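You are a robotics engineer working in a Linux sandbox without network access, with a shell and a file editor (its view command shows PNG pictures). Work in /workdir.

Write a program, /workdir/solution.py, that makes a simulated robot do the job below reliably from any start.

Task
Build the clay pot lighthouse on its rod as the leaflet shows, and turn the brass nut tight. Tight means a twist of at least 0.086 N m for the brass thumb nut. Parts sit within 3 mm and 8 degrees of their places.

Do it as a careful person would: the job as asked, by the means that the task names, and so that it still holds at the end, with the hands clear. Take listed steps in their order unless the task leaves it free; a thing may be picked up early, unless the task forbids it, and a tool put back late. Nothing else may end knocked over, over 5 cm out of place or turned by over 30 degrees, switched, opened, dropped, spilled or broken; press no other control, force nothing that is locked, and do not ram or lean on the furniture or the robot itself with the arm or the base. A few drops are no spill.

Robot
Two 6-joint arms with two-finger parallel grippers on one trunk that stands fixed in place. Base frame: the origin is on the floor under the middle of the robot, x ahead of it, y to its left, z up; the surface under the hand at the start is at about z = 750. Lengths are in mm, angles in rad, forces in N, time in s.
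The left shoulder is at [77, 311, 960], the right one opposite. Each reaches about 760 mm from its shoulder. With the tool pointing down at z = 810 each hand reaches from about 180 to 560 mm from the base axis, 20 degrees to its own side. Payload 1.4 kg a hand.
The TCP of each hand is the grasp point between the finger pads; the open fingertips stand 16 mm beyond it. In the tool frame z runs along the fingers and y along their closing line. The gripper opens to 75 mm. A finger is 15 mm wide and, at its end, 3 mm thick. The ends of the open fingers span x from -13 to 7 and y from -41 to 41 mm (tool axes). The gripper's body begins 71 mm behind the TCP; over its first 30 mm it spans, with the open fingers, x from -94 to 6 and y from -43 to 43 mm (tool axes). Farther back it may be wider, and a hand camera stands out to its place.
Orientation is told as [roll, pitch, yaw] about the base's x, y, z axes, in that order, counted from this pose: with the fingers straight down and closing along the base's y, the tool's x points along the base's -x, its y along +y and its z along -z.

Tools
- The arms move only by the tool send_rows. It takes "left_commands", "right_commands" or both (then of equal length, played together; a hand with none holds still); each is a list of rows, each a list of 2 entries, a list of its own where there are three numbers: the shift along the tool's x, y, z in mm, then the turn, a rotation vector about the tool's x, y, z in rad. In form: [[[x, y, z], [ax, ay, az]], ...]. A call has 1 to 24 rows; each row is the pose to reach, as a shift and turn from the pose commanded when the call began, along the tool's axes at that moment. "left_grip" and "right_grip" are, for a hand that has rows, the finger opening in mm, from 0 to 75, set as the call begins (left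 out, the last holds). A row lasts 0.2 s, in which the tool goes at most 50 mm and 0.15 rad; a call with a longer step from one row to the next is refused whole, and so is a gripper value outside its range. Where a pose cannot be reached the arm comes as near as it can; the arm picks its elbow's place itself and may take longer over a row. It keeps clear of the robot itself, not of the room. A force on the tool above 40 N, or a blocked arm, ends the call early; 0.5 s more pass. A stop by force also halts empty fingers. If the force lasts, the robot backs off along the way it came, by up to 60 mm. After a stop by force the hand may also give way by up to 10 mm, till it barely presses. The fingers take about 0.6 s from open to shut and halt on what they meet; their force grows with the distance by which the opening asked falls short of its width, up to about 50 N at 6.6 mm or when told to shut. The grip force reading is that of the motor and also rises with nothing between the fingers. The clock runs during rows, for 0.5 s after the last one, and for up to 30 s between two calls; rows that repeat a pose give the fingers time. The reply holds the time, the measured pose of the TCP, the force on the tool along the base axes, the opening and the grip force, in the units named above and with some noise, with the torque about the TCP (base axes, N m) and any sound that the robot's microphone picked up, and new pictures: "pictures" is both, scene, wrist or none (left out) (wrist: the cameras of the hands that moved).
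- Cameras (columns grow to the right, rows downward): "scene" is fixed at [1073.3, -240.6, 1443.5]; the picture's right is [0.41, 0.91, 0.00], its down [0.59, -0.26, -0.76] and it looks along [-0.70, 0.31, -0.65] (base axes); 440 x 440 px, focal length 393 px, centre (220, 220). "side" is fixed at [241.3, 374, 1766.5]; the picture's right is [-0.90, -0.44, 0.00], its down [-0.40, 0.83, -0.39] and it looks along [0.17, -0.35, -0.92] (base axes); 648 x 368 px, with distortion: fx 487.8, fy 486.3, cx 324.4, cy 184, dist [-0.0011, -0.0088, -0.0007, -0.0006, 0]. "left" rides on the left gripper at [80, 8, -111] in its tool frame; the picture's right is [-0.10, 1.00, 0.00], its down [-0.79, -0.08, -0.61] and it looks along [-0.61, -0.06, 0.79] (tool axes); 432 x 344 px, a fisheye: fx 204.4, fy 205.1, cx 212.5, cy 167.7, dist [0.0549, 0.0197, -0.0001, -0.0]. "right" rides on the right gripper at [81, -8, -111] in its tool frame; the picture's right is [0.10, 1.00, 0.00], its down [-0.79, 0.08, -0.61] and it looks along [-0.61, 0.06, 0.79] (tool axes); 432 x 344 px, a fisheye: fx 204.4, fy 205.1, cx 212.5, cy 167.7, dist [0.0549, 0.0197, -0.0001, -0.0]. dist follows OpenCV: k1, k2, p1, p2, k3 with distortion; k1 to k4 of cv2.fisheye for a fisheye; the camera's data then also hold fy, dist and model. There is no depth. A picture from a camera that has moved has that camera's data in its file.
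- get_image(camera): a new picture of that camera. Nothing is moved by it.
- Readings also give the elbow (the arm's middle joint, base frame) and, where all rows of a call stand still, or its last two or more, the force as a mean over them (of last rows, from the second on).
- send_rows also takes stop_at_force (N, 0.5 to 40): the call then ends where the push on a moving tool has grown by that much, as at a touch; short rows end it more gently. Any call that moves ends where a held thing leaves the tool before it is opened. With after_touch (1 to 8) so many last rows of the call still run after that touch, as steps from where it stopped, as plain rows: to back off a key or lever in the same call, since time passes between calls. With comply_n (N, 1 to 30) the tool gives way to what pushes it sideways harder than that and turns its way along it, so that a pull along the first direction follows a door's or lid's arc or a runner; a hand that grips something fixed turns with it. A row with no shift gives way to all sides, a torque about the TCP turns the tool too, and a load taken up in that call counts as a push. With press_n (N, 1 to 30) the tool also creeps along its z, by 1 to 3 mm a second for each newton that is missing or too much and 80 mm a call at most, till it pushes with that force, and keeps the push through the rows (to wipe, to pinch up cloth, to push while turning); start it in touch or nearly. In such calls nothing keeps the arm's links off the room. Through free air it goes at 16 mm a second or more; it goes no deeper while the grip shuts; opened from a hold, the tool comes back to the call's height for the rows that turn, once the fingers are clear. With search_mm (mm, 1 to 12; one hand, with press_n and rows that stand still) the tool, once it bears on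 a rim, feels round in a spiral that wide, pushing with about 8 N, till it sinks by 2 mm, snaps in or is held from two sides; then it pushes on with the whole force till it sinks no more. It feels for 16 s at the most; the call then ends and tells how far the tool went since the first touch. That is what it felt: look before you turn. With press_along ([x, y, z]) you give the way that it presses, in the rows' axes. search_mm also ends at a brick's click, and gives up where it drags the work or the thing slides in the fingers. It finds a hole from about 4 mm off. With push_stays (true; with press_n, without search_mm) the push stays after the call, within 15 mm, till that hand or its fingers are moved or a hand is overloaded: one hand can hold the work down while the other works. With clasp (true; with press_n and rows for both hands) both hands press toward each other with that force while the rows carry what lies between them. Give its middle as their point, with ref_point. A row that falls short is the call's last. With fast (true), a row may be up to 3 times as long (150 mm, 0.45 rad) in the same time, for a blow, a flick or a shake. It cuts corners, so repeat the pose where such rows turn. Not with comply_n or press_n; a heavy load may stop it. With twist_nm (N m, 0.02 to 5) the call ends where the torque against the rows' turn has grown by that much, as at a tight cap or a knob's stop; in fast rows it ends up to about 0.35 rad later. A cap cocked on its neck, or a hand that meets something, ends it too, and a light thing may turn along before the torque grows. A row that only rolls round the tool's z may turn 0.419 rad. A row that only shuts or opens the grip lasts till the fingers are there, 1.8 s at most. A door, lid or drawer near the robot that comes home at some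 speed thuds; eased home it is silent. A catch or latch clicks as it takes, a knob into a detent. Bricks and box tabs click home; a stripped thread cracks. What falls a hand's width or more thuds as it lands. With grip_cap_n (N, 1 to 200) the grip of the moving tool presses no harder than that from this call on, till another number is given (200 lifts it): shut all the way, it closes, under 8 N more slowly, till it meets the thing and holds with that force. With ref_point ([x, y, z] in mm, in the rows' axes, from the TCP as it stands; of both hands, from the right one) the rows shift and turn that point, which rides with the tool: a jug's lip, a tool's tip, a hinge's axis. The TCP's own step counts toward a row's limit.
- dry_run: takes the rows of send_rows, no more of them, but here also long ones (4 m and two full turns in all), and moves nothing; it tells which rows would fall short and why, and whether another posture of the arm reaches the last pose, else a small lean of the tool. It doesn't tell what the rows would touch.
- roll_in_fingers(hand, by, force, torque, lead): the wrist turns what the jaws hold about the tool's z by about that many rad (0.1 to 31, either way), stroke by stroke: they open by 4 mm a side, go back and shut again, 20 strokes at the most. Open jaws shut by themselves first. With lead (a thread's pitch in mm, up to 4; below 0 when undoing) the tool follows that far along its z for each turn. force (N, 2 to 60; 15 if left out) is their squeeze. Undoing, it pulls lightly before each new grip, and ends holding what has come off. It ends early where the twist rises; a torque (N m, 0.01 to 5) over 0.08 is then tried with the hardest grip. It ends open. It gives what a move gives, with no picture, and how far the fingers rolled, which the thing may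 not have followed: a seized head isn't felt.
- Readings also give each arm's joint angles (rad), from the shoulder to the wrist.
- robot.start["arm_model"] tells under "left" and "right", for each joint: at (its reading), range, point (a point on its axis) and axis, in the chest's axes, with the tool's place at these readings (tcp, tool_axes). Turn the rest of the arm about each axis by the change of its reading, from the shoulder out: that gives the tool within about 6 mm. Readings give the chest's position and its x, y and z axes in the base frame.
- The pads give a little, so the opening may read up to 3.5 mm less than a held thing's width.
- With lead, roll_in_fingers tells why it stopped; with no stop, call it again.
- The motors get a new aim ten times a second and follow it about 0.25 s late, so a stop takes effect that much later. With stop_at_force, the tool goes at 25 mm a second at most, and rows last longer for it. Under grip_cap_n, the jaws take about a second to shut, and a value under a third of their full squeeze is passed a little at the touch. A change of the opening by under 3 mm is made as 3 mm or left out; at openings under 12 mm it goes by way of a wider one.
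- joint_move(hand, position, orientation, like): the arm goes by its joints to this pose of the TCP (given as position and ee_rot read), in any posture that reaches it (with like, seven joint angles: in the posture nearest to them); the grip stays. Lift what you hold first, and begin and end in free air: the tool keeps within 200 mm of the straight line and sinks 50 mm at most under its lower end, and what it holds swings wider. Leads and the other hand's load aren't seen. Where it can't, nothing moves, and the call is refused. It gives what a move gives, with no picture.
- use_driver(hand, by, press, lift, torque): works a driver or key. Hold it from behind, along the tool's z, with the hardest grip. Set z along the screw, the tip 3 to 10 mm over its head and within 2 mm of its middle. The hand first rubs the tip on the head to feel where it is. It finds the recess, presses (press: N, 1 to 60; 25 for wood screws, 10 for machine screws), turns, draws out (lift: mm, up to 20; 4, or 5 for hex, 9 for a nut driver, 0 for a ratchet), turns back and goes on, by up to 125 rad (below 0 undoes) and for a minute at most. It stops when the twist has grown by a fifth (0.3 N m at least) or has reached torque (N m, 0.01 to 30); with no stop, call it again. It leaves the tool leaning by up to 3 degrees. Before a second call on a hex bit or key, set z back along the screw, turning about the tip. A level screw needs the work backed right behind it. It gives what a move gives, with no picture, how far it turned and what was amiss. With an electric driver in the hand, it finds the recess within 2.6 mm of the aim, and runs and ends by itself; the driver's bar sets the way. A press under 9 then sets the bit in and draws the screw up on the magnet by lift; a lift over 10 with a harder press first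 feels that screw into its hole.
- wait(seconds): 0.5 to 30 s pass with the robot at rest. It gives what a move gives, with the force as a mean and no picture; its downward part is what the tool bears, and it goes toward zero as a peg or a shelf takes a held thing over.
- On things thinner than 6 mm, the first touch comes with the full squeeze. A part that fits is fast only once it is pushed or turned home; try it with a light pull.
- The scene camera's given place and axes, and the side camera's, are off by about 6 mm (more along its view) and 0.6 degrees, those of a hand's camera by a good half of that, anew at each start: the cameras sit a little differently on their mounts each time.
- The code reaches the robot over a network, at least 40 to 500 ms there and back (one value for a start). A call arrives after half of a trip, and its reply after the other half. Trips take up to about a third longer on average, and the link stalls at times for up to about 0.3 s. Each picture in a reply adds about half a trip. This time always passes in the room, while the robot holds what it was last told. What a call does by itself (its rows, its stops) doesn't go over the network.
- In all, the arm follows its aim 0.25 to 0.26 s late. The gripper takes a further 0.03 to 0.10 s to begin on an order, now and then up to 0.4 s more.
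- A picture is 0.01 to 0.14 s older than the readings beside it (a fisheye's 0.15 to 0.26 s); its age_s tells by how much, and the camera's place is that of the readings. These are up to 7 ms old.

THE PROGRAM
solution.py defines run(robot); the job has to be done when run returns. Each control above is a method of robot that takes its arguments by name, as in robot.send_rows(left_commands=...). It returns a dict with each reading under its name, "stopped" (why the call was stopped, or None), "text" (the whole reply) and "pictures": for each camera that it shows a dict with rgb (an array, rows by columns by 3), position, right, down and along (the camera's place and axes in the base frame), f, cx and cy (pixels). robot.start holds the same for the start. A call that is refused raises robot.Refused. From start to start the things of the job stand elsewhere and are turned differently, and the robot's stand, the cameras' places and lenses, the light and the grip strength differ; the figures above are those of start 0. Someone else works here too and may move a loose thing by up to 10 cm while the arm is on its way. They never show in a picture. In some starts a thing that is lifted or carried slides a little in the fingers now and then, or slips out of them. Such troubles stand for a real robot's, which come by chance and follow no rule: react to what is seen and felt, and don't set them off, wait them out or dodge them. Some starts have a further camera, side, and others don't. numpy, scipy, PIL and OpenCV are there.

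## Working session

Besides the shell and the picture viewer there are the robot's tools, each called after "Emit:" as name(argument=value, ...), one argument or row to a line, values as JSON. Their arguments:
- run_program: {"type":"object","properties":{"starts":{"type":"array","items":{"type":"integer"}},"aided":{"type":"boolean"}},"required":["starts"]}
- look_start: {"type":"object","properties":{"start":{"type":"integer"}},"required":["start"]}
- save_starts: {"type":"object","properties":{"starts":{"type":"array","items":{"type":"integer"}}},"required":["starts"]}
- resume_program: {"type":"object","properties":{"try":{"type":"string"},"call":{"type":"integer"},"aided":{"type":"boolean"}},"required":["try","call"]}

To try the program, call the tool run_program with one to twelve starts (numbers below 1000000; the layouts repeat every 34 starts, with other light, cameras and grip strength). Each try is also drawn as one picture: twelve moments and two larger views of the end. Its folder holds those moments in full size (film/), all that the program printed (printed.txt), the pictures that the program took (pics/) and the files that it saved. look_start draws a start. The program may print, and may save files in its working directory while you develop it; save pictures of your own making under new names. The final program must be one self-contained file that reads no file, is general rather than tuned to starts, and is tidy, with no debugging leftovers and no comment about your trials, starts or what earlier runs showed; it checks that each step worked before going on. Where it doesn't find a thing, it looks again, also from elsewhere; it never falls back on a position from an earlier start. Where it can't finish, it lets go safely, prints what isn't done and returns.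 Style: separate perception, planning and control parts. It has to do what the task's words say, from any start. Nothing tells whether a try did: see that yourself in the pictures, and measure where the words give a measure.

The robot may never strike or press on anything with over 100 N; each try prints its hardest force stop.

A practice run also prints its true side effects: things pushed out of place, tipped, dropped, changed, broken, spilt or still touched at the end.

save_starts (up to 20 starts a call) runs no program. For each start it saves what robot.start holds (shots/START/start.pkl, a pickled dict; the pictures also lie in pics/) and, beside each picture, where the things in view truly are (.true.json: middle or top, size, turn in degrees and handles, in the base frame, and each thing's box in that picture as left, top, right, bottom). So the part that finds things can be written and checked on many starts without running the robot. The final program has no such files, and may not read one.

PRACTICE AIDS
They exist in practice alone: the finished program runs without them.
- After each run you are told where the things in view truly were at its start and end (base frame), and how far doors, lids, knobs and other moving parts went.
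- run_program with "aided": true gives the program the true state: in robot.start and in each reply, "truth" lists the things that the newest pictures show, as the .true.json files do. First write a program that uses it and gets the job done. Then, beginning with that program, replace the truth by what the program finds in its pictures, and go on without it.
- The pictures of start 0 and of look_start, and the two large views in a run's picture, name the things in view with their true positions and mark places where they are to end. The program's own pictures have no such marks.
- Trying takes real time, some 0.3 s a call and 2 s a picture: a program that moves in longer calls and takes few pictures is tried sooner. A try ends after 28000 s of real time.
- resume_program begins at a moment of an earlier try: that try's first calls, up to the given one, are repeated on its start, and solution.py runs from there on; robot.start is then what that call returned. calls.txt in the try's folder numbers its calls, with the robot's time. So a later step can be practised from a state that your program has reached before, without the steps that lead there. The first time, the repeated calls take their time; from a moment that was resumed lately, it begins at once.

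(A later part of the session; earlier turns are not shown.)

```bash
cd /workdir && cat src/7_arms.py; sed -n 1,300p src/8_build.py
```

```text
# =============================================================================
# Control
# =============================================================================

class Trouble(Exception):
    """A step did not work out."""


class Missing(Trouble):
    """A thing is not to be found from anywhere."""


class Arms:
    """Moves the arms by rows and passes their readings on to the world."""

    def __init__(self, robot, world):
        self.robot, self.world, self.reply = robot, world, robot.start
        self.aim = dict(world.reading)

    def _note(self, reply):
        self.reply = reply
        for hand in HANDS:
            self.world.set_reading(hand, read_pose(reply, hand))
            self.world.opening[hand] = reply[hand + "_gripper_width"]

    def send(self, hand, aims, opening=None, squeeze=None):
        """Play poses, given as the motors read them, one to a row."""
        options = {key: value for key, value in ((hand + "_grip", opening), ("grip_cap_n", squeeze)) if value is not None}
        for first in range(0, len(aims), 24):
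            chunk = aims[first:first + 24]
            rows = [to_vector(inverse(self.aim[hand]) @ aim).reshape(2, 3).tolist() for aim in chunk]
            try:
                self._note(self.robot.send_rows(**{hand + "_commands": rows}, **options))
            except self.robot.Refused as refusal:
                raise Trouble(f"a move was refused: {refusal}") from refusal
            self.aim[hand], options = chunk[-1], {}
            if self.reply["stopped"]:
                self.aim = dict(self.world.reading)
                raise Trouble(f"the {hand} arm stopped: {self.reply['stopped']}")
            if "out of reach" in self.reply["text"]:
                LOG("short", [l for l in self.reply["text"].split("\n") if "reach" in l])
                self.aim[hand] = self.world.reading[hand]
                if length(difference(chunk[-1], self.aim[hand])[:3]) > 12:
                    raise Trouble(f"the {hand} arm fell short")

    def grip(self, hand, opening, squeeze=None):
        """Set the fingers; a part that shifts as they close may stop the call, which does no harm."""
        for _ in range(2):
            try:
                return self.send(hand, [self.aim[hand]], opening, squeeze)
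            except Trouble:
                if "left the tool" not in str(self.reply["stopped"]):
                    raise

    def glide(self, hand, waypoints, pace=38.0, opening=None, squeeze=None, wait=False):
        """Follow joint waypoints at so many mm a row, leading each joint by its friction."""
        start = self.world.joints(hand)
        corners = np.vstack([start, waypoints])
        if np.isnan(corners).any():
            raise Trouble(f"a pose is out of the {hand} arm's reach")
        way = np.vstack([np.linspace(a, b, 24, endpoint=False) for a, b in zip(corners, corners[1:])] + [corners[-1]])
        tools = link_frames(SHOULDER[hand], way)[-1]
        turns = Rotation.from_matrix(tools[1:, :3, :3] @ np.swapaxes(tools[:-1, :3, :3], 1, 2)).magnitude()
        clock = np.cumsum(np.r_[0, np.maximum(length(np.diff(tools[:, :3, 3], axis=0)) / pace, turns / 0.122) + 1e-9])
        strides = np.minimum(0.4 * np.arange(np.ceil(clock[-1] + 0.8), 0, -1), 1)
        times = np.cumsum(strides) / strides.sum() * clock[-1]
        joints = np.stack([np.interp(times, clock, column) for column in way.T], 1)
        lead = np.nan_to_num(joints_for(SHOULDER[hand], self.aim[hand]) - start)
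        aims = [self.aim[hand]] * wait
        for before, now in zip(np.vstack([start, joints]), joints):
            lead = np.clip(lead + now - before, -FRICTION_LAG, FRICTION_LAG)
            aims += self._steps(aims[-1] if aims else self.aim[hand], link_frames(SHOULDER[hand], now + lead)[-1])
        self.send(hand, aims, opening, squeeze)

    @staticmethod
    def _steps(last, aim):
        """As many rows as it takes to get from one aim to the next."""
        step = difference(aim, last)
        count = int(max(length(step[:3]) / 49, length(step[3:]) / 0.148)) + 1
        return [nudged(last, step * (k + 1) / count) for k in range(count)]

    def joints_at(self, hand, tools):
        """The joints for true tool poses near the present one, where its wobble still holds."""
        world = self.world
        here, wobble = world.pose(hand), world.state[world.slots[hand + " wobble"]]
        return world.solve(hand, np.array([
            nudged(tool, -wobble * np.exp(-travel(difference(tool, here)) / WOBBLE_RANGE)) for tool in tools]))

    def line(self, hand, *tools, **options):
        """Move straight from pose to pose."""
        poses = [self.world.pose(hand)]
        for tool in tools:
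            last, step = poses[-1], difference(tool, poses[-1])
            count = int(travel(step) / 20) + 1
            poses += [nudged(last, step * (k + 1) / count) for k in range(count)]
        self.glide(hand, self.joints_at(hand, poses[1:]), **options)

    def settle(self, hand, error, across, along):
        """Shift the aim till the error, a function that gives mm, is small across and along the vertical."""
        for _ in range(6):
            miss = error()
            if length(miss[:2]) <= across and abs(miss[2]) <= along:
                break
            self.send(hand, [shift(*0.7 * np.clip(miss, -8, 8)) @ self.aim[hand]])

    def pressing(self, hand, tool, force):
        """The aim at which the soft joints hold the tool at its pose while it presses straight down."""
        joints = self.joints_at(hand, [tool])[0]
        if np.isnan(joints).any():
            raise Trouble(f"a pose is out of the {hand} arm's reach")
        torques = -force * jacobian(link_frames(SHOULDER[hand], joints))[2] / 1000
        return link_frames(SHOULDER[hand], joints + torques / STIFFNESS)[-1]

    def press_through(self, hand, tools, forces):
        aims = [self.aim[hand]]
        for tool, force in zip(tools, forces):
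            aims += self._steps(aims[-1], self.pressing(hand, tool, force))
        self.send(hand, aims[1:])


GENTLE_SQUEEZE, FULL_SQUEEZE = 15, 200
EMPTY = 12.0       # fingers that have closed this far hold no part
HIGH_FLOOR, LOW_FLOOR = BOARD_TOP + ROD_TOP + 12, BOARD_TOP + 65


class Pilot:
    """Takes the arms from place to place by clear ways."""

    def __init__(self, arms, planner):
        self.arms, self.planner, self.world = arms, planner, arms.world

    def space(self, hand, floor=None, ignore=()):
        opening = self.world.opening[hand] if self.world.parts_on(hand) else FULL_OPENING
        return Space(self.world, hand, opening, ignore, self.world.joints(OTHER[hand]), floor)

    def _go(self, hand, tools, floor, opening=None):
        space = self.space(hand, floor)
        for goal in self.world.solve(hand, np.reshape(tools[:5], (-1, 4, 4))):
            if joint_room(goal) > 0 and space.clearance(goal) > 0:
                way = space.route(self.world.joints(hand), goal)
                if way is not None:
                    self.arms.glide(hand, way[1:], opening=opening)
                    return True
        return False

    def travel(self, hand, tools, floor=None, opening=None):
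        """Go to the first of these poses to which there is a clear way, if need be after the other arm has left."""
        if not self._go(hand, tools, floor, opening):
            self.rest(OTHER[hand], np.array(tools[:1]), floor)
            if not self._go(hand, tools, floor, opening):
                raise Trouble(f"there is no clear way for the {hand} arm")

    def rest(self, hand, busy=None, floor=None):
        self._go(hand, self.planner.rest_poses(hand, busy), floor)

    def make_room(self, hand, busy):
        """Send the other arm away if it stands near where this one is going to work."""
        other = OTHER[hand]
        space = Space(self.world, other, FULL_OPENING, SHAPES, self.world.solve(hand, busy))
        if space.clearance(self.world.joints(other)) < 12:
            self.rest(other, busy)

    def post_observer(self, hand, busy):
        """Bring the other hand's camera to where it sees the rod from the side."""
        other = OTHER[hand]
        posts, here = self.planner.observe_from(other, busy), self.world.pose(other)
        there = any(travel(difference(post, here)) < 30 for post in posts[:4])
        if not there and not self._go(other, posts, None, FULL_OPENING):
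            self.make_room(hand, busy)


class Scout:
    """Gets the pictures that perception needs."""

    def __init__(self, robot, eyes, pilot):
        self.robot, self.eyes, self.pilot, self.world = robot, eyes, pilot, eyes.world
        self.fixed_cameras = [camera for camera in robot.start["pictures"] if camera not in HANDS]
        self.overview = []       # the views of the last look round, while nothing has changed

    def picture(self, camera):
        return self.robot.get_image(camera=camera)["pictures"][camera]

    def look(self, *cameras, first=()):
        """Take pictures in; gives their views and, for each, the bodies seen."""
        views = [self.eyes.view(camera, self.picture(camera)) for camera in cameras]
        seen = []
        for view in views:
            self.eyes.revisit(view)
            seen.append(self.eyes.track(view, first))
        return views, seen

    def _look_round(self, targets, floor):
        """Pictures of the places given for each free hand, with the readings of their time."""
        shots = []
        for hand in [hand for hand in targets if not self.world.parts_on(hand)]:
            for target, roll in zip(targets[hand], itertools.cycle((0, 22, -22))):
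                tools = self.pilot.planner.look_at(hand, target, floor, roll * DEG)
                with suppress(Trouble):
                    if len(tools):
                        self.pilot.travel(hand, tools, floor, FULL_OPENING)
                        shots.append((hand, self.picture(hand), dict(self.world.reading)))
            self.pilot.rest(hand, floor=floor)
        return shots + [(camera, self.picture(camera), dict(self.world.reading)) for camera in self.fixed_cameras]

    def _views(self, shots):
        views = []
        for camera, picture, readings in shots:
            for hand in HANDS:
                self.world.set_reading(hand, readings[hand])
            views.append(self.eyes.view(camera, picture))
        return views

    def survey(self):
        """Find the board, learn the errors of arms and cameras, and find all parts."""
        eyes, world = self.eyes, self.world
        for hand in HANDS:
            raised = shift(*world.pose(hand)[:2, 3], HIGH_FLOOR + 70) @ attitude(0, 20 * DEG)
            self.pilot.arms.line(hand, raised, opening=FULL_OPENING)
        views = [eyes.view(camera, self.picture(camera)) for camera in self.fixed_cameras]
        if not eyes.find_board(views):
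            views += [eyes.view(hand, self.picture(hand)) for hand in HANDS]
            if not eyes.find_board(views):
                raise Trouble("the board is not to be seen")
        eyes.calibrate(views)
        shots = self._look_round(self.pilot.planner.survey_targets(1.0), HIGH_FLOOR)
        for hand in HANDS:
            pictures = [picture for camera, picture, _ in shots if camera == hand]
            if not pictures:
                raise Trouble(f"the {hand} hand cannot look at the board")
            eyes.fit_fingers(hand, [self.robot.start["pictures"][hand]] + pictures)
        views = self._views(shots)
        for hand in HANDS:
            eyes.learn_arm([view for view in views if view.hand == hand])
        self.overview = self._views(shots)
        eyes.calibrate(self.overview)
        eyes.search([BASE], self.overview)
        if BASE not in world.shape:
            self.find(BASE)
        eyes.calibrate(self.overview)
        eyes.search(eyes.astray(), self.overview)
        eyes.calibrate(self.overview)

    def _search(self, name, views, least):
        names = [name] if name == BASE else list(dict.fromkeys([name] + self.eyes.astray()))
        found = self.eyes.search(names, views, least)
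        LOG("found", {name: self.world.pose(name)[:3, 2:].T.round(1).tolist() for name in found})
        return name in found

    def find(self, name, near=None, closely=False):
        """Look for a body from ever more places, and at first round where it was."""
        self.overview = []
        if not closely and self._search(name, self.look(*self.fixed_cameras, *HANDS)[0], SURE_MERIT):
            return
        planner, floor = self.pilot.planner, HIGH_FLOOR if name == BASE else LOW_FLOOR
        rounds = [] if near is None else [({hand: [near] for hand in HANDS}, SURE_MERIT)]
        rounds += [(planner.survey_targets(1.0), (SURE_MERIT + LEAST_MERIT) / 2), (planner.survey_targets(1.5), LEAST_MERIT)]
        for targets, least in rounds:
            self.overview = self._views(self._look_round(targets, floor))
            self.eyes.calibrate(self.overview)
            if self._search(name, self.overview, least):
                return
        raise Missing(f"the {name} is not to be found")

    def check_base(self, seen):
        """Whether the base is still in its place, given the bodies just seen; if not, it is looked for."""
        if any(BASE in names for names in seen) or any(BASE in names for names in self.look(*self.fixed_cameras, first=[BASE])[1]):
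            return True
        self.find(BASE, near=self.world.pose(BASE)[:3, 3])
        return False


class Picker:
    """Takes parts from the board and leaves them there."""

    def __init__(self, scout):
        self.scout, self.eyes, self.world, self.pilot = scout, scout.eyes, scout.world, scout.pilot
        self.arms, self.planner = self.pilot.arms, self.pilot.planner

    def choose(self, part):
        """A grasp of the part or, where there is none, of a neighbour that is in the way."""
        grasp = self.planner.fetch(part) or self.planner.make_way(part)
        if grasp is None:
            last = self.world.middle(part)
            self.eyes.lose(part.name)
            self.scout.find(part.name, near=last, closely=True)
            raise Trouble(f"no hand can take the {part.name} where it is")
        LOG(f"grasp {grasp.part.name} {grasp.hand} lean {np.degrees(np.arccos(-grasp.hold[2, 2])):.0f} cost {grasp.cost:.1f} open {grasp.opening:.0f} relay {grasp.set_down is not None} at {grasp.tool[:3, 3].round()} z {grasp.tool[:3, 2].round(1)}")
        return grasp

    def pick(self, part):
        """Lift the part or its neighbour; gives the grasp, or None if things were not as planned."""
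        grasp = self.choose(part)
        try:
            if not self._approach(grasp):
                return None
            self._take(grasp)
        except Trouble:
            self.planner.failed.append(grasp)
            raise
        self.planner.failed.clear()
        return grasp

    def _approach(self, grasp):
        """Bring the hand over the part and see whether it stands as planned."""
        world, part, hand, hover = self.world, grasp.part, grasp.hand, hover_over(grasp.tool)
        self.pilot.make_room(hand, np.array([grasp.tool, hover]))
        self.pilot.travel(hand, [hover, shift(z=35) @ hover], opening=grasp.opening)
        views, _ = self.scout.look("scene", hand, first=[part.name])
        if not self.eyes.confirm(part.name, views[1], views[:1] + self.scout.overview):
            last = world.middle(part)
            world.forget(part.name)
            self.scout.find(part.name, near=last)
            return False
        if self.eyes.astray() and self.eyes.search(self.eyes.astray(), views, SURE_MERIT):
            return False
        change = difference(grasp.on(world.pose(part.name)).tool, grasp.tool)
        return length(change[:3]) < 9 and length(change[3:]) < 9 * DEG

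    def _close_round(self, grasp):
        """Come down round the part and close gently; gives its pose in the hand."""
        world, arms, name, hand = self.world, self.arms, grasp.part.name, grasp.hand

        def error():
            return difference(grasp.on(world.pose(name)).tool, world.pose(hand))[:3]

        arms.line(hand, shift(z=3) @ grasp.on(world.pose(name)).tool, pace=16)
        (view,), (seen,) = self.scout.look(hand, first=[name])
        if self.eyes.misses[name]:
            world.loosen(name, spread((5, 5, 0), 0))
            self.eyes.fit_body(view, name)
        LOG("at grasp", error().round(1), name in seen)
        if length(error()) > 12:
            raise Trouble(f"the {name} is not between the fingers")
        arms.settle(hand, error, 1.2, 1.2)
        held = inverse(world.pose(hand)) @ grasp.on(world.pose(name)).pose
        arms.grip(hand, 0, GENTLE_SQUEEZE)
        LOG("width", world.opening[hand], "error", error().round(1))
        if abs(world.opening[hand] - grasp.width) > 3.5 + 0.08 * grasp.width:
            raise Trouble(f"the fingers did not close on the {name} as they should")
        return squared_up(grasp.part, held)

    def _take(self, grasp):
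        world, arms, part, hand = self.world, self.arms, grasp.part, grasp.hand
        try:
            held = self._close_round(grasp)
        except Trouble:
            world.loosen(part.name, spread((6, 6, 0), 0))
            self.eyes.tumbled.add(part.name)
            self.scout.overview = []
            arms.line(hand, hover_over(world.pose(hand)), pace=20, opening=grasp.opening, wait=True)
            raise
        arms.grip(hand, 0, FULL_SQUEEZE)
        world.put(part.name, world.pose(hand) @ held, spread((1.2, 0.6, 1.2), (1.5, 2, 1.5)), hand)
        self._lift(hand, part, LIFT)
        self.check_hold(hand, part)

    def _is_at_rod(self, part):
        return length(self.world.middle(part)[:2] - self.world.pose(BASE)[:2, 3]) < 30

    def _lift(self, hand, part, rise):
        """Raise a held part so far, and off the rod if it is on it."""
        if self._is_at_rod(part):
            rise = BOARD_TOP + rod_heights(part)[0] - self.world.pose(part.name)[2, 3]
        if rise > 3:
            self.arms.line(hand, shift(z=rise) @ self.world.pose(hand), pace=16)

    def check_hold(self, hand, part):
        if self.world.opening[hand] < EMPTY:
            raise Trouble(f"the {part.name} has slipped out of the fingers")

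    def see_held(self, hand, part, cameras):
        """Measure how the part sits in the fingers, where it may have slid; gives the bodies seen."""
        self.check_hold(hand, part)
        self.world.loosen(part.name, spread((1.5, 0.3, 1.5), (1, 3, 1)))
        views, seen = self.scout.look(*cameras, first=[part.name])
        if part.name in seen[0]:
            return seen
        for wider in (1, 2):
            self.world.loosen(part.name, wider * spread((4, 0.7, 4), (2, 8, 2)))
            if self.eyes.fit_body(views[0], part.name):
                LOG("slid in the fingers")
                return self.scout.look(*cameras, first=[part.name])[1]
        raise Trouble(f"the {part.name} is not to be seen in the fingers")

    def set_down(self, grasp):
        """Leave the held part on the board as planned."""
        world, arms, part, hand = self.world, self.arms, grasp.part, grasp.hand
        tool = grasp.set_down @ grasp.hold
        self.pilot.make_room(hand, np.array([tool, hover_over(tool)]))
        self.pilot.travel(hand, [shift(z=LIFT) @ tool, shift(z=LIFT + 30) @ tool])
        with suppress(Trouble):
            self.see_held(hand, part, [hand])
        self.check_hold(hand, part)
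        tool, left = self.planner.landing(part, grasp.set_down, hand)
        LOG("set down", part.name, left[:3, 2:].T.round(1), difference(tool, grasp.set_down @ grasp.hold).round(2))
        arms.line(hand, shift(z=2) @ tool, pace=14)
        arms.settle(hand, lambda: tool[:3, 3] - world.pose(hand)[:3, 3], 3, 1)
        left = shift(*(world.pose(hand)[:2, 3] - tool[:2, 3])) @ left
        arms.grip(hand, grasp.opening)
        world.put(part.name, left, spread((4, 4, 0.4), (3, 3, 8) if left[2, 2] < 0.9 else 0.2))
        self.eyes.tumbled.add(part.name)
        self.scout.overview = []
        arms.line(hand, hover_over(world.pose(hand)), pace=20)

    def empty_hands(self):
        """Put down what a hand still holds after a failed step, or look for it if it has fallen."""
        world, arms = self.world, self.arms
        for hand, part in [(hand, part) for hand in HANDS for part in world.parts_on(hand)]:
            arms.grip(hand, 0)
            width = world.opening[hand]
            if width < EMPTY:
                at_rod, below = self._is_at_rod(part), np.r_[world.pose(hand)[:2, 3], BOARD_TOP]
                self.eyes.lose(part.name)
                world.loosen(BASE, spread((4, 4, 0), 0))
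                arms.grip(hand, FULL_OPENING)
                arms.line(hand, (backed_off if at_rod else hover_over)(world.pose(hand)), pace=22)
                self.scout.find(part.name, near=below)
                continue
```

```bash
cd /workdir && sed -n 300,641p src/8_build.py; cat dev/tail.py; cat dev/lib.py
```

```text
                continue
            self._lift(hand, part, BOARD_TOP + LIFT - world.middle(part)[2] + part.shape.extent)
            pose = world.pose(part.name)
            aside = self.planner.put_aside(Grasp(part, hand, pose, inverse(pose) @ world.pose(hand), width, open_width(width), 0))
            if aside is None:
                raise Trouble(f"there is no place to leave the {part.name}")
            self.set_down(aside)


class Stacker:
    """Puts held parts on the rod."""

    def __init__(self, picker):
        self.picker, self.scout, self.world, self.pilot = picker, picker.scout, picker.world, picker.pilot
        self.arms, self.planner = picker.arms, picker.planner

    def bore_error(self, part, height):
        """The shift that brings the part's hole onto the rod's axis, with its foot at this height."""
        bore = place(self.world.pose(part.name), np.array([0, 0, part.bore]))[0]
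        return np.r_[self.world.pose(BASE)[:2, 3], BOARD_TOP + height + part.bore] - bore

    def move_to(self, hand, part, height, pace):
        """Raise or lower the held part till its foot is at this height."""
        self.arms.line(hand, shift(z=self.bore_error(part, height)[2]) @ self.world.pose(hand), pace=pace)

    def bring_over_rod(self, hand, part):
        """Carry the part over the rod and see both from two sides; gives the hand's heading there."""
        world, planner = self.world, self.planner
        for _ in range(5):
            hold = planner.hold_of(hand, part)
            spin, short, cost = planner.mount_spin(hand, part, hold)
            if not np.isfinite(cost):
                raise Trouble(f"the {part.name} cannot go on the rod as it is held")
            busy = planner.mount_poses(part, spin, hold, short)
            self.pilot.make_room(hand, busy)
            self.pilot.travel(hand, busy[:1])
            self.pilot.post_observer(hand, busy)
            world.loosen(BASE, spread((1, 1, 0), 0))
            seen = self.picker.see_held(hand, part, (hand, OTHER[hand]))
            LOG("over rod", self.bore_error(part, rod_heights(part)[0]).round(1), "hold", to_vector(planner.hold_of(hand, part) @ inverse(hold)).round(2), [sorted(n[:5] for n in names) for names in seen])
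            if self.scout.check_base(seen):
                poses = planner.mount_poses(part, spin, planner.hold_of(hand, part), short)
                in_reach = joint_room(world.solve(hand, poses[1:])).min() > 0.02
                if in_reach and travel(difference(poses[0], world.pose(hand))) < 60:
                    return spin
        raise Trouble(f"the {part.name} does not come to stand over the rod")

    def align(self, hand, part, spin, offset=np.zeros(3)):
        """Hold the part's hole just over the rod's tip."""
        entry = rod_heights(part)[1]

        def error():
            return self.bore_error(part, entry) + offset

        tool = self.planner.on_rod(entry + 1, spin, self.planner.hold_of(hand, part))
        self.arms.line(hand, shift(*offset) @ tool, pace=14)
        for _ in range(4):
            self.arms.settle(hand, error, 0.6, 2.0)
            seen = self.picker.see_held(hand, part, (hand, OTHER[hand]))
            LOG("align", error().round(1), "sd", np.sqrt(np.diag(self.world.doubt(part.name, BASE)))[:3].round(2), [[n in names for n in (part.name, BASE)] for names in seen], "tilt", np.degrees(self.world.pose(part.name)[:2, 2]).round(1))
            if not self.scout.check_base(seen):
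                raise Trouble("the base has moved")
            if length(error()[:2]) < 1.6:
                break
        self.arms.settle(hand, error, 0.5, 2.5)

    def thread(self, hand, part, spin):
        """Lower the part till the rod is through its hole."""
        entry = rod_heights(part)[1]
        for back, aside in ((0.3, 0), (0, 0), (2, 0), (-2, 0), (0, 2), (0, -2)):
            self.align(hand, part, spin, turn(Z, spin)[:3, :3] @ (-back, aside, 0))
            self.move_to(hand, part, entry - 17, pace=5)
            self.picker.check_hold(hand, part)
            self.world.loosen(BASE, spread((1.5, 1.5, 0), 0))
            LOG("past", self.bore_error(part, entry - 5)[2].round(1), self.arms.reply[hand + "_force"])
            if self.bore_error(part, entry - 5)[2] > 3:
                # The part may have given way in the fingers, so the pictures have to agree.
                self.picker.see_held(hand, part, (hand, OTHER[hand]))
                miss = self.bore_error(part, entry - 5)
                LOG("seen past", miss.round(1))
                if miss[2] > 4 and length(miss[:2]) < 4.5:
                    return
            self.move_to(hand, part, entry + 3, pace=8)
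        raise Trouble(f"the rod does not find the hole of the {part.name}")

    def let_go(self, hand, part, height):
        """Open the fingers; the part is to come to rest on the rod with its foot at this height."""
        world = self.world
        self.arms.grip(hand, open_width(part.width))
        if world.opening[hand] < open_width(part.width) - 5:       # the fingers have caught in something
            self.arms.grip(hand, part.width + 6)
            self.arms.line(hand, shift(z=12) @ world.pose(hand), pace=6)
            self.arms.grip(hand, open_width(part.width))
        world.put(part.name, world.pose(BASE) @ shift(z=height), spread((1.2, 1.2, 3), (2, 2, 0)), BASE)
        world.loosen(BASE, spread((4, 4, 0), 0))

    def lower(self, hand, part, spin):
        """Slide the threaded part down as far as the hand clears the rod, and leave it there."""
        world, arms = self.world, self.arms
        height, tool = self.planner.lowest_on_rod(hand, part, spin)
        with suppress(Trouble):      # wherever the hand is stopped, the rod guides the part home
            if tool[2, 3] < world.pose(hand)[2, 3]:
                arms.line(hand, tool, pace=12)
            LOG("lowered", self.bore_error(part, part.seat).round(1), "short", height - part.seat, arms.reply[hand + "_force"])
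            arms.settle(hand, lambda: (0, 0, 1) * np.minimum(self.bore_error(part, height - 0.5), 0), 1, 1.5)
        self.let_go(hand, part, part.seat)
        arms.line(hand, backed_off(world.pose(hand)), pace=22)

    def check_seat(self, hand, part, height):
        """See that the part is on the rod with its foot no higher than this."""
        world = self.world
        for wider in (0, 25):
            world.loosen(part.name, spread((0, 0, wider), 0))
            seen = self.scout.look(hand, OTHER[hand], first=[BASE, part.name])[1]
            if any(part.name in names for names in seen):
                pose = inverse(world.pose(BASE)) @ world.pose(part.name)
                LOG("seat", (pose[:3, 3] - (0, 0, part.seat)).round(1), np.degrees(pose[:2, 2]).round(1), [[n in names for n in (part.name, BASE)] for names in seen], "base", world.pose(BASE)[:2, 3].round(1))
                if world.pose(part.name)[2, 3] < BOARD_TOP + height + 7:
                    return
                self.scout.eyes.tumbled.add(part.name)
                world.put(part.name, world.pose(part.name), spread(2, 3))
                raise Trouble(f"the {part.name} has not slid down to its place")
        self.scout.eyes.lose(part.name)
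        raise Trouble(f"the {part.name} is not to be seen on the rod")

    def mount(self, hand, part):
        spin = self.bring_over_rod(hand, part)
        self.thread(hand, part, spin)
        self.lower(hand, part, spin)
        self.check_seat(hand, part, part.seat)


PITCH, NUT_RESTS = 1.0, ROD_TOP - 2      # the thread's lead, and the height at which the nut meets it
TIGHT_TWIST = 0.086                      # N m
TWIST_PER_LAG = 0.17 / DEG               # N m for each rad by which the soft wrist trails its aim
HOLD_DOWN = 14.0                         # N on the nut, so that the tower does not spin along


class NutTurner:
    """Starts the nut on the rod and turns it down, stroke by stroke, till it is tight."""

    def __init__(self, stacker):
        self.stacker, self.scout, self.world, self.pilot = stacker, stacker.scout, stacker.world, stacker.pilot
        self.arms, self.planner = stacker.arms, stacker.planner
        self.turned = 0.0

    def orbit(self, height, spins, hold=NUT_HOLD):
        return list(self.planner.on_rod(height, np.asarray(spins), hold))

    @staticmethod
    def spins(first, last, step=6.5 * DEG):
        return np.linspace(first, last, int(abs(last - first) / step) + 2)[1:]

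    @property
    def height(self):
        return self.world.pose(NUT.name)[2, 3] - BOARD_TOP

    def mount(self, hand):
        """Set the held nut on the rod and give it a first turn before letting go."""
        world, stacker = self.world, self.stacker
        spin = stacker.bring_over_rod(hand, NUT)
        stacker.align(hand, NUT, spin)
        stacker.move_to(hand, NUT, NUT_RESTS - 1.5, pace=3)
        hold, spins = self.planner.hold_of(hand, NUT), self.spins(spin, spin - 100 * DEG)
        joints = world.solve(hand, np.array(self.orbit(NUT_RESTS, spins, hold)))
        fit = (joint_room(joints) > 0.12) & (self.pilot.space(hand, ignore=SHAPES).clearance(np.nan_to_num(joints)) > 15)
        spins = np.r_[spin, spins[np.cumprod(fit) > 0]]
        LOG("nut down", stacker.bore_error(NUT, NUT_RESTS).round(1), "first turn", np.degrees(spin - spins[-1]).round())
        self.arms.press_through(hand, self.orbit(NUT_RESTS - 0.7, np.r_[spins, spins[-1]], hold), [3] * len(spins) + [0])
        self.turned = 0.0
        stacker.let_go(hand, NUT, NUT_RESTS)
        self.arms.line(hand, shift(z=14) @ world.pose(hand), pace=10)
        stacker.check_seat(hand, NUT, NUT_RESTS)

    def _take_station(self):
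        """Bring a hand over the nut; gives it with the two ends of its stroke."""
        for _ in range(3):
            hand, left, right = self.planner.nut_station()
            LOG("sweep", hand, np.degrees([left, right]).round())
            if left - right < 25 * DEG:
                raise Trouble("no hand can turn the nut")
            busy = np.array(self.orbit(NUT_RESTS, np.linspace(left, right, 7)[[3, 0, 1, 2, 4, 5, 6]]))
            self.pilot.post_observer(hand, busy)
            self.pilot.travel(hand, self.orbit(NUT_RESTS + 30, [left]), opening=open_width(NUT.width))
            if self.scout.check_base(self.scout.look(OTHER[hand], hand, first=[BASE, NUT.name])[1]):
                return hand, left, right
        raise Trouble("the tower is not to be seen")

    def _swing_back(self, hand, at, left, *then):
        poses = self.orbit(self.height + 9, [at]) + self.orbit(self.height + 13, self.spins(at, left))
        self.arms.line(hand, *poses, *then, pace=9, opening=NUT.width + 20, wait=True)

    def _regrip(self, hand, at, left, squeeze):
        """Swing the open hand back over the nut, come down round it by sight and close."""
        world, arms = self.world, self.arms

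        def error():
            return (self.orbit(self.height, [left])[0] - world.pose(hand))[:3, 3]

        self._swing_back(hand, at, left, *self.orbit(self.height + 1, [left]))
        world.loosen(BASE, spread((3, 3, 0), 0))
        world.loosen(NUT.name, spread((0.2, 0.2, 0.3), (0.5, 0.5, 0)))
        seen = self.scout.look(OTHER[hand], hand, first=[BASE, NUT.name])[1]
        LOG("regrip", error().round(1), "nut", (inverse(world.pose(BASE)) @ world.pose(NUT.name))[:3, 3].round(1), [[n in names for n in (NUT.name, BASE)] for names in seen], "base", world.pose(BASE)[:2, 3].round(1))
        if not any(names & {BASE, NUT.name} for names in seen):
            raise Trouble("the nut is not to be seen between the fingers")
        arms.settle(hand, error, 1.2, 2.0)
        arms.grip(hand, 0, squeeze)
        if abs(world.opening[hand] - NUT.width) > 4.5:
            raise Trouble("the fingers did not close on the nut")

    def _run_down(self, hand, left, right):
        """Spin the nut down its free thread, drawing the tower back where it wanders; gives the hand's last turn."""
        world, at = self.world, left
        home = world.pose(BASE)[:2, 3]
        while self.turned < 2 * np.pi * (NUT_RESTS - NUT.seat) / PITCH:
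            self._regrip(hand, at, left, GENTLE_SQUEEZE)
            descent = PITCH * (left - right) / (2 * np.pi)
            drift = np.r_[np.clip(0.5 * (home - world.pose(BASE)[:2, 3]), -3, 3), -descent]
            tools = self.orbit(self.height - 0.3, self.spins(left, right))
            self.arms.line(hand, *(shift(*drift * (k + 1) / len(tools)) @ tool for k, tool in enumerate(tools)))
            world.anchor[NUT.name] = shift(z=-descent) @ world.anchor[NUT.name]
            self.turned, at = self.turned + left - right, right
        return at

    def _twists(self, hand, left, right, height, push):
        """Turn in four steps while pressing down; yields the twist of each as the motors and the wrist's lag tell it."""
        arms = self.arms
        height -= 0.2 * push        # the hand truly stands lower than it reads under this push
        arms.press_through(hand, self.orbit(height, [left] * 5), np.linspace(0, push, 6)[1:])
        stops = np.linspace(left, right, 5)
        for first, last in zip(stops, stops[1:]):
            spins = self.spins(first, last, 5 * DEG)
            arms.press_through(hand, self.orbit(height, spins), [push] * len(spins))
            lag = difference(self.world.pose(hand), self.orbit(height, [last])[0])[5]
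            yield last, np.array([arms.reply[hand + "_moment"][2], TWIST_PER_LAG * lag])

    def _pull_tight(self, hand, at, left, right):
        """Turn on till the twist stays well over what is asked, as its readings are rough."""
        self._swing_back(hand, at, left)
        idle = [twist for _, twist in self._twists(hand, left, right, self.height + 13, 0)]
        LOG("free", np.array(idle).T.round(2).tolist())
        at, proofs = right, 0
        for _ in range(36):
            self._regrip(hand, at, left, FULL_SQUEEZE)
            before, height, firmest = 0.0, self.height, 0.0
            for (at, twist), offset in zip(self._twists(hand, left, right, height, HOLD_DOWN), idle):
                now = min(twist - offset)
                LOG("twist", (twist - offset).round(2), self.arms.reply[hand + "_force"][2])
                before, firmest = now, max(firmest, min(before, now))
                if firmest > 2.3 * TIGHT_TWIST:
                    proofs += 1
                    break
            self.arms.press_through(hand, self.orbit(height - 0.2 * HOLD_DOWN, [at] * 3), np.linspace(HOLD_DOWN, 0, 4)[1:])
            proofs += firmest > 1.4 * TIGHT_TWIST
            if proofs >= 2:
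                return
        raise Trouble("the nut does not come tight")

    def _lift_off(self, hand):
        self.arms.line(hand, shift(z=30) @ self.world.pose(hand), pace=12, opening=open_width(NUT.width), wait=True)

    def tighten(self):
        """Run the nut down its thread, then turn it tight while pressing the tower on the board."""
        hand, left, right = self._take_station()
        middle, half = (left + right) / 2, min((left - right) / 2, 45 * DEG)
        try:
            self._pull_tight(hand, self._run_down(hand, left, right), middle + half, middle - half)
        except Trouble:
            self._lift_off(hand)
            if self.scout.check_base(self.scout.look(hand, OTHER[hand], first=[BASE])[1]):
                self.stacker.check_seat(hand, NUT, NUT_RESTS)
            raise
        self._lift_off(hand)


class Builder:
    """Carries the job out step by step and tries a failed step again."""

    TRIES = 14

    def __init__(self, robot):
        eyes = Perception(robot.start)
        self.world = eyes.world
        self.pilot = Pilot(Arms(robot, self.world), Planner(self.world))
        self.scout = Scout(robot, eyes, self.pilot)
        self.picker = Picker(self.scout)
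        self.stacker = Stacker(self.picker)
        self.turner = NutTurner(self.stacker)

    def step(self):
        """Do the next thing that is due; True once the nut is tight."""
        self.picker.empty_hands()
        part = self.world.due()
        if part is None:
            self.turner.tighten()
            return True
        if part.name not in self.world.shape:
            self.scout.find(part.name)
        elif grasp := self.picker.pick(part):
            if grasp.set_down is not None:
                self.picker.set_down(grasp)
            elif part is NUT:
                self.turner.mount(grasp.hand)
            else:
                self.stacker.mount(grasp.hand, part)
        return False

    def build(self):
        self.scout.survey()
        tries, reason = Counter(), "the part does not come within reach"
        while tries[self.world.due()] < self.TRIES:
            tries[self.world.due()] += 1
            try:
                if self.step():
                    return
            except (Trouble, ValueError) as trouble:
                reason = trouble
                tries[self.world.due()] += 6 * isinstance(trouble, Missing)
                LOG("TROUBLE", trouble)
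        raise Trouble(reason)

    def stand_clear(self):
        """Leave whatever is held in a safe place and draw both arms back."""
        if "board" not in self.world.shape:
            return
        with suppress(Trouble):
            self.picker.empty_hands()
        for hand in HANDS:
            with suppress(Trouble):
                self.pilot.rest(hand, floor=None if BASE in self.world.shape else HIGH_FLOOR)


def run(robot):
    builder = Builder(robot)
    try:
        builder.build()
        print("The lighthouse is built and its nut is tight.")
    except Trouble as trouble:
        missing = [part.name for part in PARTS if part not in builder.world.parts_on(BASE)]
        print(f"Not done: {trouble}. Not on the rod: {', '.join(missing) or 'nothing'}. The nut is not tight.")
    builder.stand_clear()


_run = run
def run(robot):
    import pickle, time, traceback, sys, copy
    global LOG
    log = [('start', {}, robot.start)]; out = open('trace.txt', 'w'); t0 = time.time(); state = {'t': 0}; snaps = []
    class Spy:
        Refused = robot.Refused; start = robot.start
        def __getattr__(s, name):
            def call(**k):
                r = getattr(robot, name)(**k); log.append((name, k, r)); state['t'] = r.get('time', state['t'])
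                for p in r.get('pictures', {}).values(): p['call'] = len(log) - 1
                return r
            return call
    def LOG(*a): print('%d/%.0f' % (len(log) - 1, state['t']), *a, file=out, flush=True)
    track = Perception.track
    def spy_track(self, view, *a, **k):
        seen = track(self, view, *a, **k); w = self.world
        snaps.append((view.picture.get('call'), set(seen), copy.deepcopy(dict(slots=w.slots, state=w.state, anchor=w.anchor, parent=w.parent, reading=w.reading, opening=w.opening, names=list(w.shape), tones=self.board_tones))))
        return seen
    Perception.track = spy_track
    np.set_printoptions(suppress=True, linewidth=200)
    try: _run(Spy())
    except Exception: LOG(traceback.format_exc()); print('CRASH', traceback.format_exc()[-400:])
    finally:
        LOG('real', round(time.time() - t0), 'cpu', round(time.process_time()))
        for _, _, r in log[1:]:
            for p in r.get('pictures', {}).values(): p['rgb'] = cv2.imencode('.png', p['rgb'])[1]
        pickle.dump(log, open('log.pkl', 'wb')); pickle.dump(snaps, open('snaps.pkl', 'wb'))
import sys,glob,pickle,time,os; os.environ['OMP_NUM_THREADS']='1'; os.environ['OPENBLAS_NUM_THREADS']='1'
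sys.path.insert(0,'/workdir'); sys.path.insert(0,'/workdir/dev')
src=''.join(open(f).read() for f in sorted(glob.glob('/workdir/src/*.py'))); open('/tmp/sol_%d.py'%os.getpid(),'w').write(src)
exec(compile(src,'/tmp/sol_%d.py'%os.getpid(),'exec'))
from lib0 import load
from mont import montage
np.set_printoptions(precision=2,suppress=True,linewidth=200)
def draw(per,v,names=None,z=1):
    im=cv2.resize(v.picture['rgb'],None,fx=z,fy=z,interpolation=cv2.INTER_CUBIC); w=per.world
    for n,sh in w.shape.items():
        if 'fingers' in n or names and n not in names: continue
        p=w.pose(n); o=v.outline(sh,p,per.blockers(n))
        if len(o[0]):
            for u in v.project(place(p,o[0])):
                u=((u+.5)*z).astype(int); im[u[1],u[0]]=(255,0,255)
    return im
def survey_log(d):
    L=pickle.load(open(d+'/log.pkl','rb')); st=L[0][2]; per=Perception(st); w=per.world; T={}
    for l in L:
        for t in l[2].get('truth',[]): T[t['name']]=t
    V=[per.view(c,p) for c,p in st['pictures'].items()]; V.sort(key=lambda v:v.hand is not None)
    per.find_board([v for v in V if not v.hand])
    ff=[per.fit_fingers(h,[l[2]['pictures'][h] for l in L if h in l[2].get('pictures',{})]) for h in HANDS]
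    for l in L[1:]:
        if 'left_position' in l[2]:
            for h in HANDS: w.set_reading(h,read_pose(l[2],h))
        V+=[per.view(c,p) for c,p in l[2].get('pictures',{}).items()]
    return per,V,T,ff
def truth_pose(t,sh): return shift(*t['centre'][:2],t['foot_top_z'][0])
def report(w,T,names=None):
    t=T['green project board']; b=w.pose('board'); Bt=shift(*t['centre'][:2],759)@turn(Z,(t['yaw']+90)*DEG); out=[]
    if 'lighthouse base' in T and BASE in w.shape: pass
    for n in names or COLOURS:
        t=T.get('lighthouse base' if n==BASE else n)
        if n not in w.shape: out.append(n+' MISSING'); continue
        if not t: continue
        p=Bt@inverse(b)@w.pose(n); e=place(p,w.shape[n].middle)[0]-t['centre']; tl=np.degrees(np.arccos(np.clip(p[2,2],-1,1)))
        if length(e)>3 or abs(tl-t['tilt'])>3 or t['tilt']: out.append(f"{n} e{e.round()} tilt {tl:.0f}/{t['tilt']}")
    return out
def load_log(d):
    L=pickle.load(open(d+'/log.pkl','rb'))
    for _,_,r in L:
        for p in r.get('pictures',{}).values():
            if p['rgb'].ndim<3: p['rgb']=cv2.imdecode(p['rgb'],cv2.IMREAD_COLOR)
    return L
def snaps(d,keep=lambda call,seen,s:True):
    """yield (call, seen, perception, view) as the run had them"""
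    L=load_log(d); per=Perception(L[0][2]); w=per.world; last={}
    for call,seen,s in pickle.load(open(d+'/snaps.pkl','rb')):
        if call: last[call]=(seen,s)
    for call,(seen,s) in sorted(last.items()):
        if not keep(call,seen,s): continue
        w.slots,w.state,w.anchor,w.parent,w.reading,w.opening=[s[k] for k in('slots','state','anchor','parent','reading','opening')]
        w.cov=np.zeros((len(w.state),)*2); per.board_tones=dict(s['tones'])
        w.shape={n:(STAND if n==BASE else BOARD if n=='board' else SHAPES.get(n,OPEN_FINGERS)) for n in s['names']}
        (cam,pic),=L[call][2]['pictures'].items()
        yield call,seen,per,per.view(cam,pic)
def crops(per,views,name,c=None,R=None,n=8,px=160):
    w=per.world; c=place(w.pose(name),SHAPES[name].middle)[0] if c is None else np.array(c,float); ims=[]; R=R or 2.2*SHAPES[name].extent
    for v in sorted(views,key=lambda v:v.pixel_size(SHAPES[name],shift(*c))):
        per.revisit(v)
        if not v.shows(c[None])[0]: continue
        u=v.project(c[None])[0]; k=px/2/(R/v.pixel_size(SHAPES[name],shift(*c)))
        im=cv2.warpAffine(v.picture['rgb'],np.float32([[k,0,px/2-k*u[0]],[0,k,px/2-k*u[1]]]),(px,px),flags=cv2.INTER_CUBIC)
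        if name in w.shape:
            p=w.pose(name); sh=w.shape[name]; pts=sh.outline(place(inverse(p),v.pose[:3,3])[0],R/25)[0]
            for q in ((v.project(place(p,pts))-u)*k+px/2).astype(int):
                if 0<=min(q) and max(q)<px: im[q[1],q[0]]=(255,0,255)
        ims.append(im)
    return np.hstack((ims+[np.zeros((px,px,3),np.uint8)]*n)[:n])
```

```bash
cd /workdir && cat dev/t_survey.py; cat dev/t_body.py; cat dev/ed.py; cat dev/mk.sh; ls runs | tail -40; cat dev/dry.py
```

```text
exec(open('/workdir/dev/lib.py').read())
def redo(d,verbose=False):
    """repeat the survey's perception from a log"""
    L=load_log(d); st=L[0][2]; per=Perception(st); w=per.world; shots=[]; fixed=[c for c in st['pictures'] if c not in HANDS]
    for name,k,r in L[1:]:
        if 'left_position' in r and name!='get_image':
            for h in HANDS: w.set_reading(h,read_pose(r,h))
        if name=='get_image':
            shots.append((k['camera'],r['pictures'][k['camera']],dict(w.reading)))
            if len(shots)>2*len(fixed) and k['camera']==fixed[-1]: break
    class R: start=st
    sc=Scout(R,per,None); first=iter(shots)
    def picture(c):
        c,p,rd=next(first)
        for h in HANDS: w.set_reading(h,rd[h])
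        return p
    class P:
        class arms: line=lambda *a,**k:None
        planner=Planner(w)
    sc.pilot=P; sc.picture=picture; sc._look_round=lambda *a:list(first); sc.find=lambda *a,**k:None
    if verbose:
        fb=per.fit_board
        def fit_board(v):
            f=fb(v); b=w.pose('board'); print(v.camera[:5],round(f,2),b[:2,3].round(1),np.degrees(np.arctan2(b[1,0],b[0,0])).round(1),end=' | '); return f
        per.fit_board=fit_board
    sc.survey(); return per,sc
if __name__=='__main__':
    pass
    for d in sys.argv[1:]:
        per,sc=redo(d); T=load(int(d.split('start')[1])%34)[1]; w=per.world
        print(d,'board',(w.pose('board')[:2,3]-T['green project board']['centre'][:2]).round(1) if 'green project board' in T else '', report(w,T) if 'green project board' in T else '',flush=True)
exec(open('/workdir/dev/lib.py').read())
import re
D=sum((pickle.load(open(f'/workdir/runs/034_start{s}/dry.pkl','rb')) for s in (10,25)),[])
B=[];OK=[];kinds=Counter()
for A,T,t in D:
    m=re.match(r"left hand would fall short: row ([\d, ]+) \(row (\d): ([^;]*); short by ([\d.]+) mm and ([\d.]+)",t)
    kinds[(m[1],m[3][:40]) if m else t[:30]]+=1
    if not m: OK.append(T); continue
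    if m[1]=='3' and 'body' in m[3] and float(m[5])<.01 and float(m[4])<length((A-T)[:3,3])-3: B.append(shift(*unit((A-T)[:3,3])*float(m[4]))@T)
    if m[2]=='2' and 'body' in m[3] and float(m[5])<.01 and float(m[4])<57: B.append(shift(z=float(m[4]))@A)
B=np.array(B);OK=np.array(OK)
if __name__=='__main__':
    print(kinds,len(B),len(OK))
    sh=lambda T:link_frames(SHOULDER['left'],joints_for(SHOULDER['left'],T))
    F=sh(B); c,r=arm_balls(F); fb=np.vstack(on_fingers(FINGER_BALLS,75))
    paw=PLATFORM.distance(place(B,PAW)).min(-1); cam=PLATFORM.distance(c[:,-2:]).min(-1); palm=PLATFORM.distance(c[:,12:-5]).min(-1)
    import matplotlib
import glob
def sub(old,new,cnt=1):
    hits=[f for f in sorted(glob.glob('/workdir/src/*.py')) if old in open(f).read()]
    n=sum(open(f).read().count(old) for f in hits)
    assert n==cnt or (cnt==0 and n>0),(n,old)
    for f in hits:
        s=open(f).read().replace(old,new); open(f,'w').write(s)
def setfn(name,new,cls=None):
    """replace a whole def (method or function) by name"""
    import re
    for f in sorted(glob.glob('/workdir/src/*.py')):
        s=open(f).read(); ind=len(new)-len(new.lstrip(' '))
        ms=[m for m in re.finditer(r'^ {%d}def %s\('%(ind,name),s,re.M)]
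        if cls: ms=[m for m in ms if re.findall(r'^class (\w+)',s[:m.start()],re.M)[-1:]==[cls]]
        if not ms: continue
        assert len(ms)==1,name
        a=ms[0].start(); e=re.search(r'\n+(?= {0,%d}[^ \n)])'%ind,s[a+1:])
        b=a+1+e.start() if e else len(s.rstrip('\n'))
        open(f,'w').write(s[:a]+new.rstrip('\n')+s[b:]); return
    raise KeyError(name)
#!/bin/sh
cd /workdir; (echo "import os; os.environ['OMP_NUM_THREADS']=os.environ['OPENBLAS_NUM_THREADS']='1'"; cat src/*.py "$@" dev/tail.py) > solution.py; python3 -m py_compile solution.py
018_start10
019_start10
020_start10
021_start13
021_start17
021_start2
021_start6
022_start0
023_start1
023_start10
023_start25
023_start3
024_start1
024_start10
024_start25
024_start3
025_start10
026_start25
027_start1
028_start10
029_start10
030_start10
031_start1
031_start14
031_start17
031_start24
032_start1
032_start13
032_start24
032_start3
033_start70
033_start74
033_start76
033_start80
033_start83
033_start86
033_start87
033_start89
034_start10
034_start25


def run(robot):
    import pickle
    b=Builder(robot); w=b.world; arms=b.pilot.arms; rng=np.random.default_rng(int(robot.start['left_position'][0]*10)); out=[]
    def go(h,T): arms.glide(h,w.solve(h,np.array([T])))
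    def dry(h,Ts):
        rows=[to_vector(inverse(arms.aim[h])@T).reshape(2,3).tolist() for T in Ts]
        try: return robot.dry_run(**{h+'_commands':rows})
        except robot.Refused as e: return {'text':'refused '+str(e)}
    go('right',shift(250,-560,1060)@attitude(-40*DEG,30*DEG)); go('left',shift(400,150,1030)@attitude(-30*DEG,30*DEG))
    while len(out)<600:
        y=rng.choice([rng.uniform(-330,540),rng.uniform(180,450),rng.uniform(180,450),rng.uniform(-350,-220)])
        T=shift(rng.uniform(150,200),y,rng.uniform(765,850))@attitude(rng.uniform(-180,180)*DEG,rng.uniform(0,62)*DEG)@turn(Z,rng.normal()*.1)
        A=shift(rng.uniform(90,170),0,rng.uniform(0,60))@T
        J=joints_for(SHOULDER['left'],np.array([A,shift(*(A-T)[:3,3]/4)@T]))
        if joint_room(J).min()<0.03: continue
        r=dry('left',[shift(z=60)@A,A,T]); out.append((A,T,r['text']))
    print({k:v for k,v in r.items() if k!='pictures'})
    pickle.dump(out,open('dry.pkl','wb'))
```

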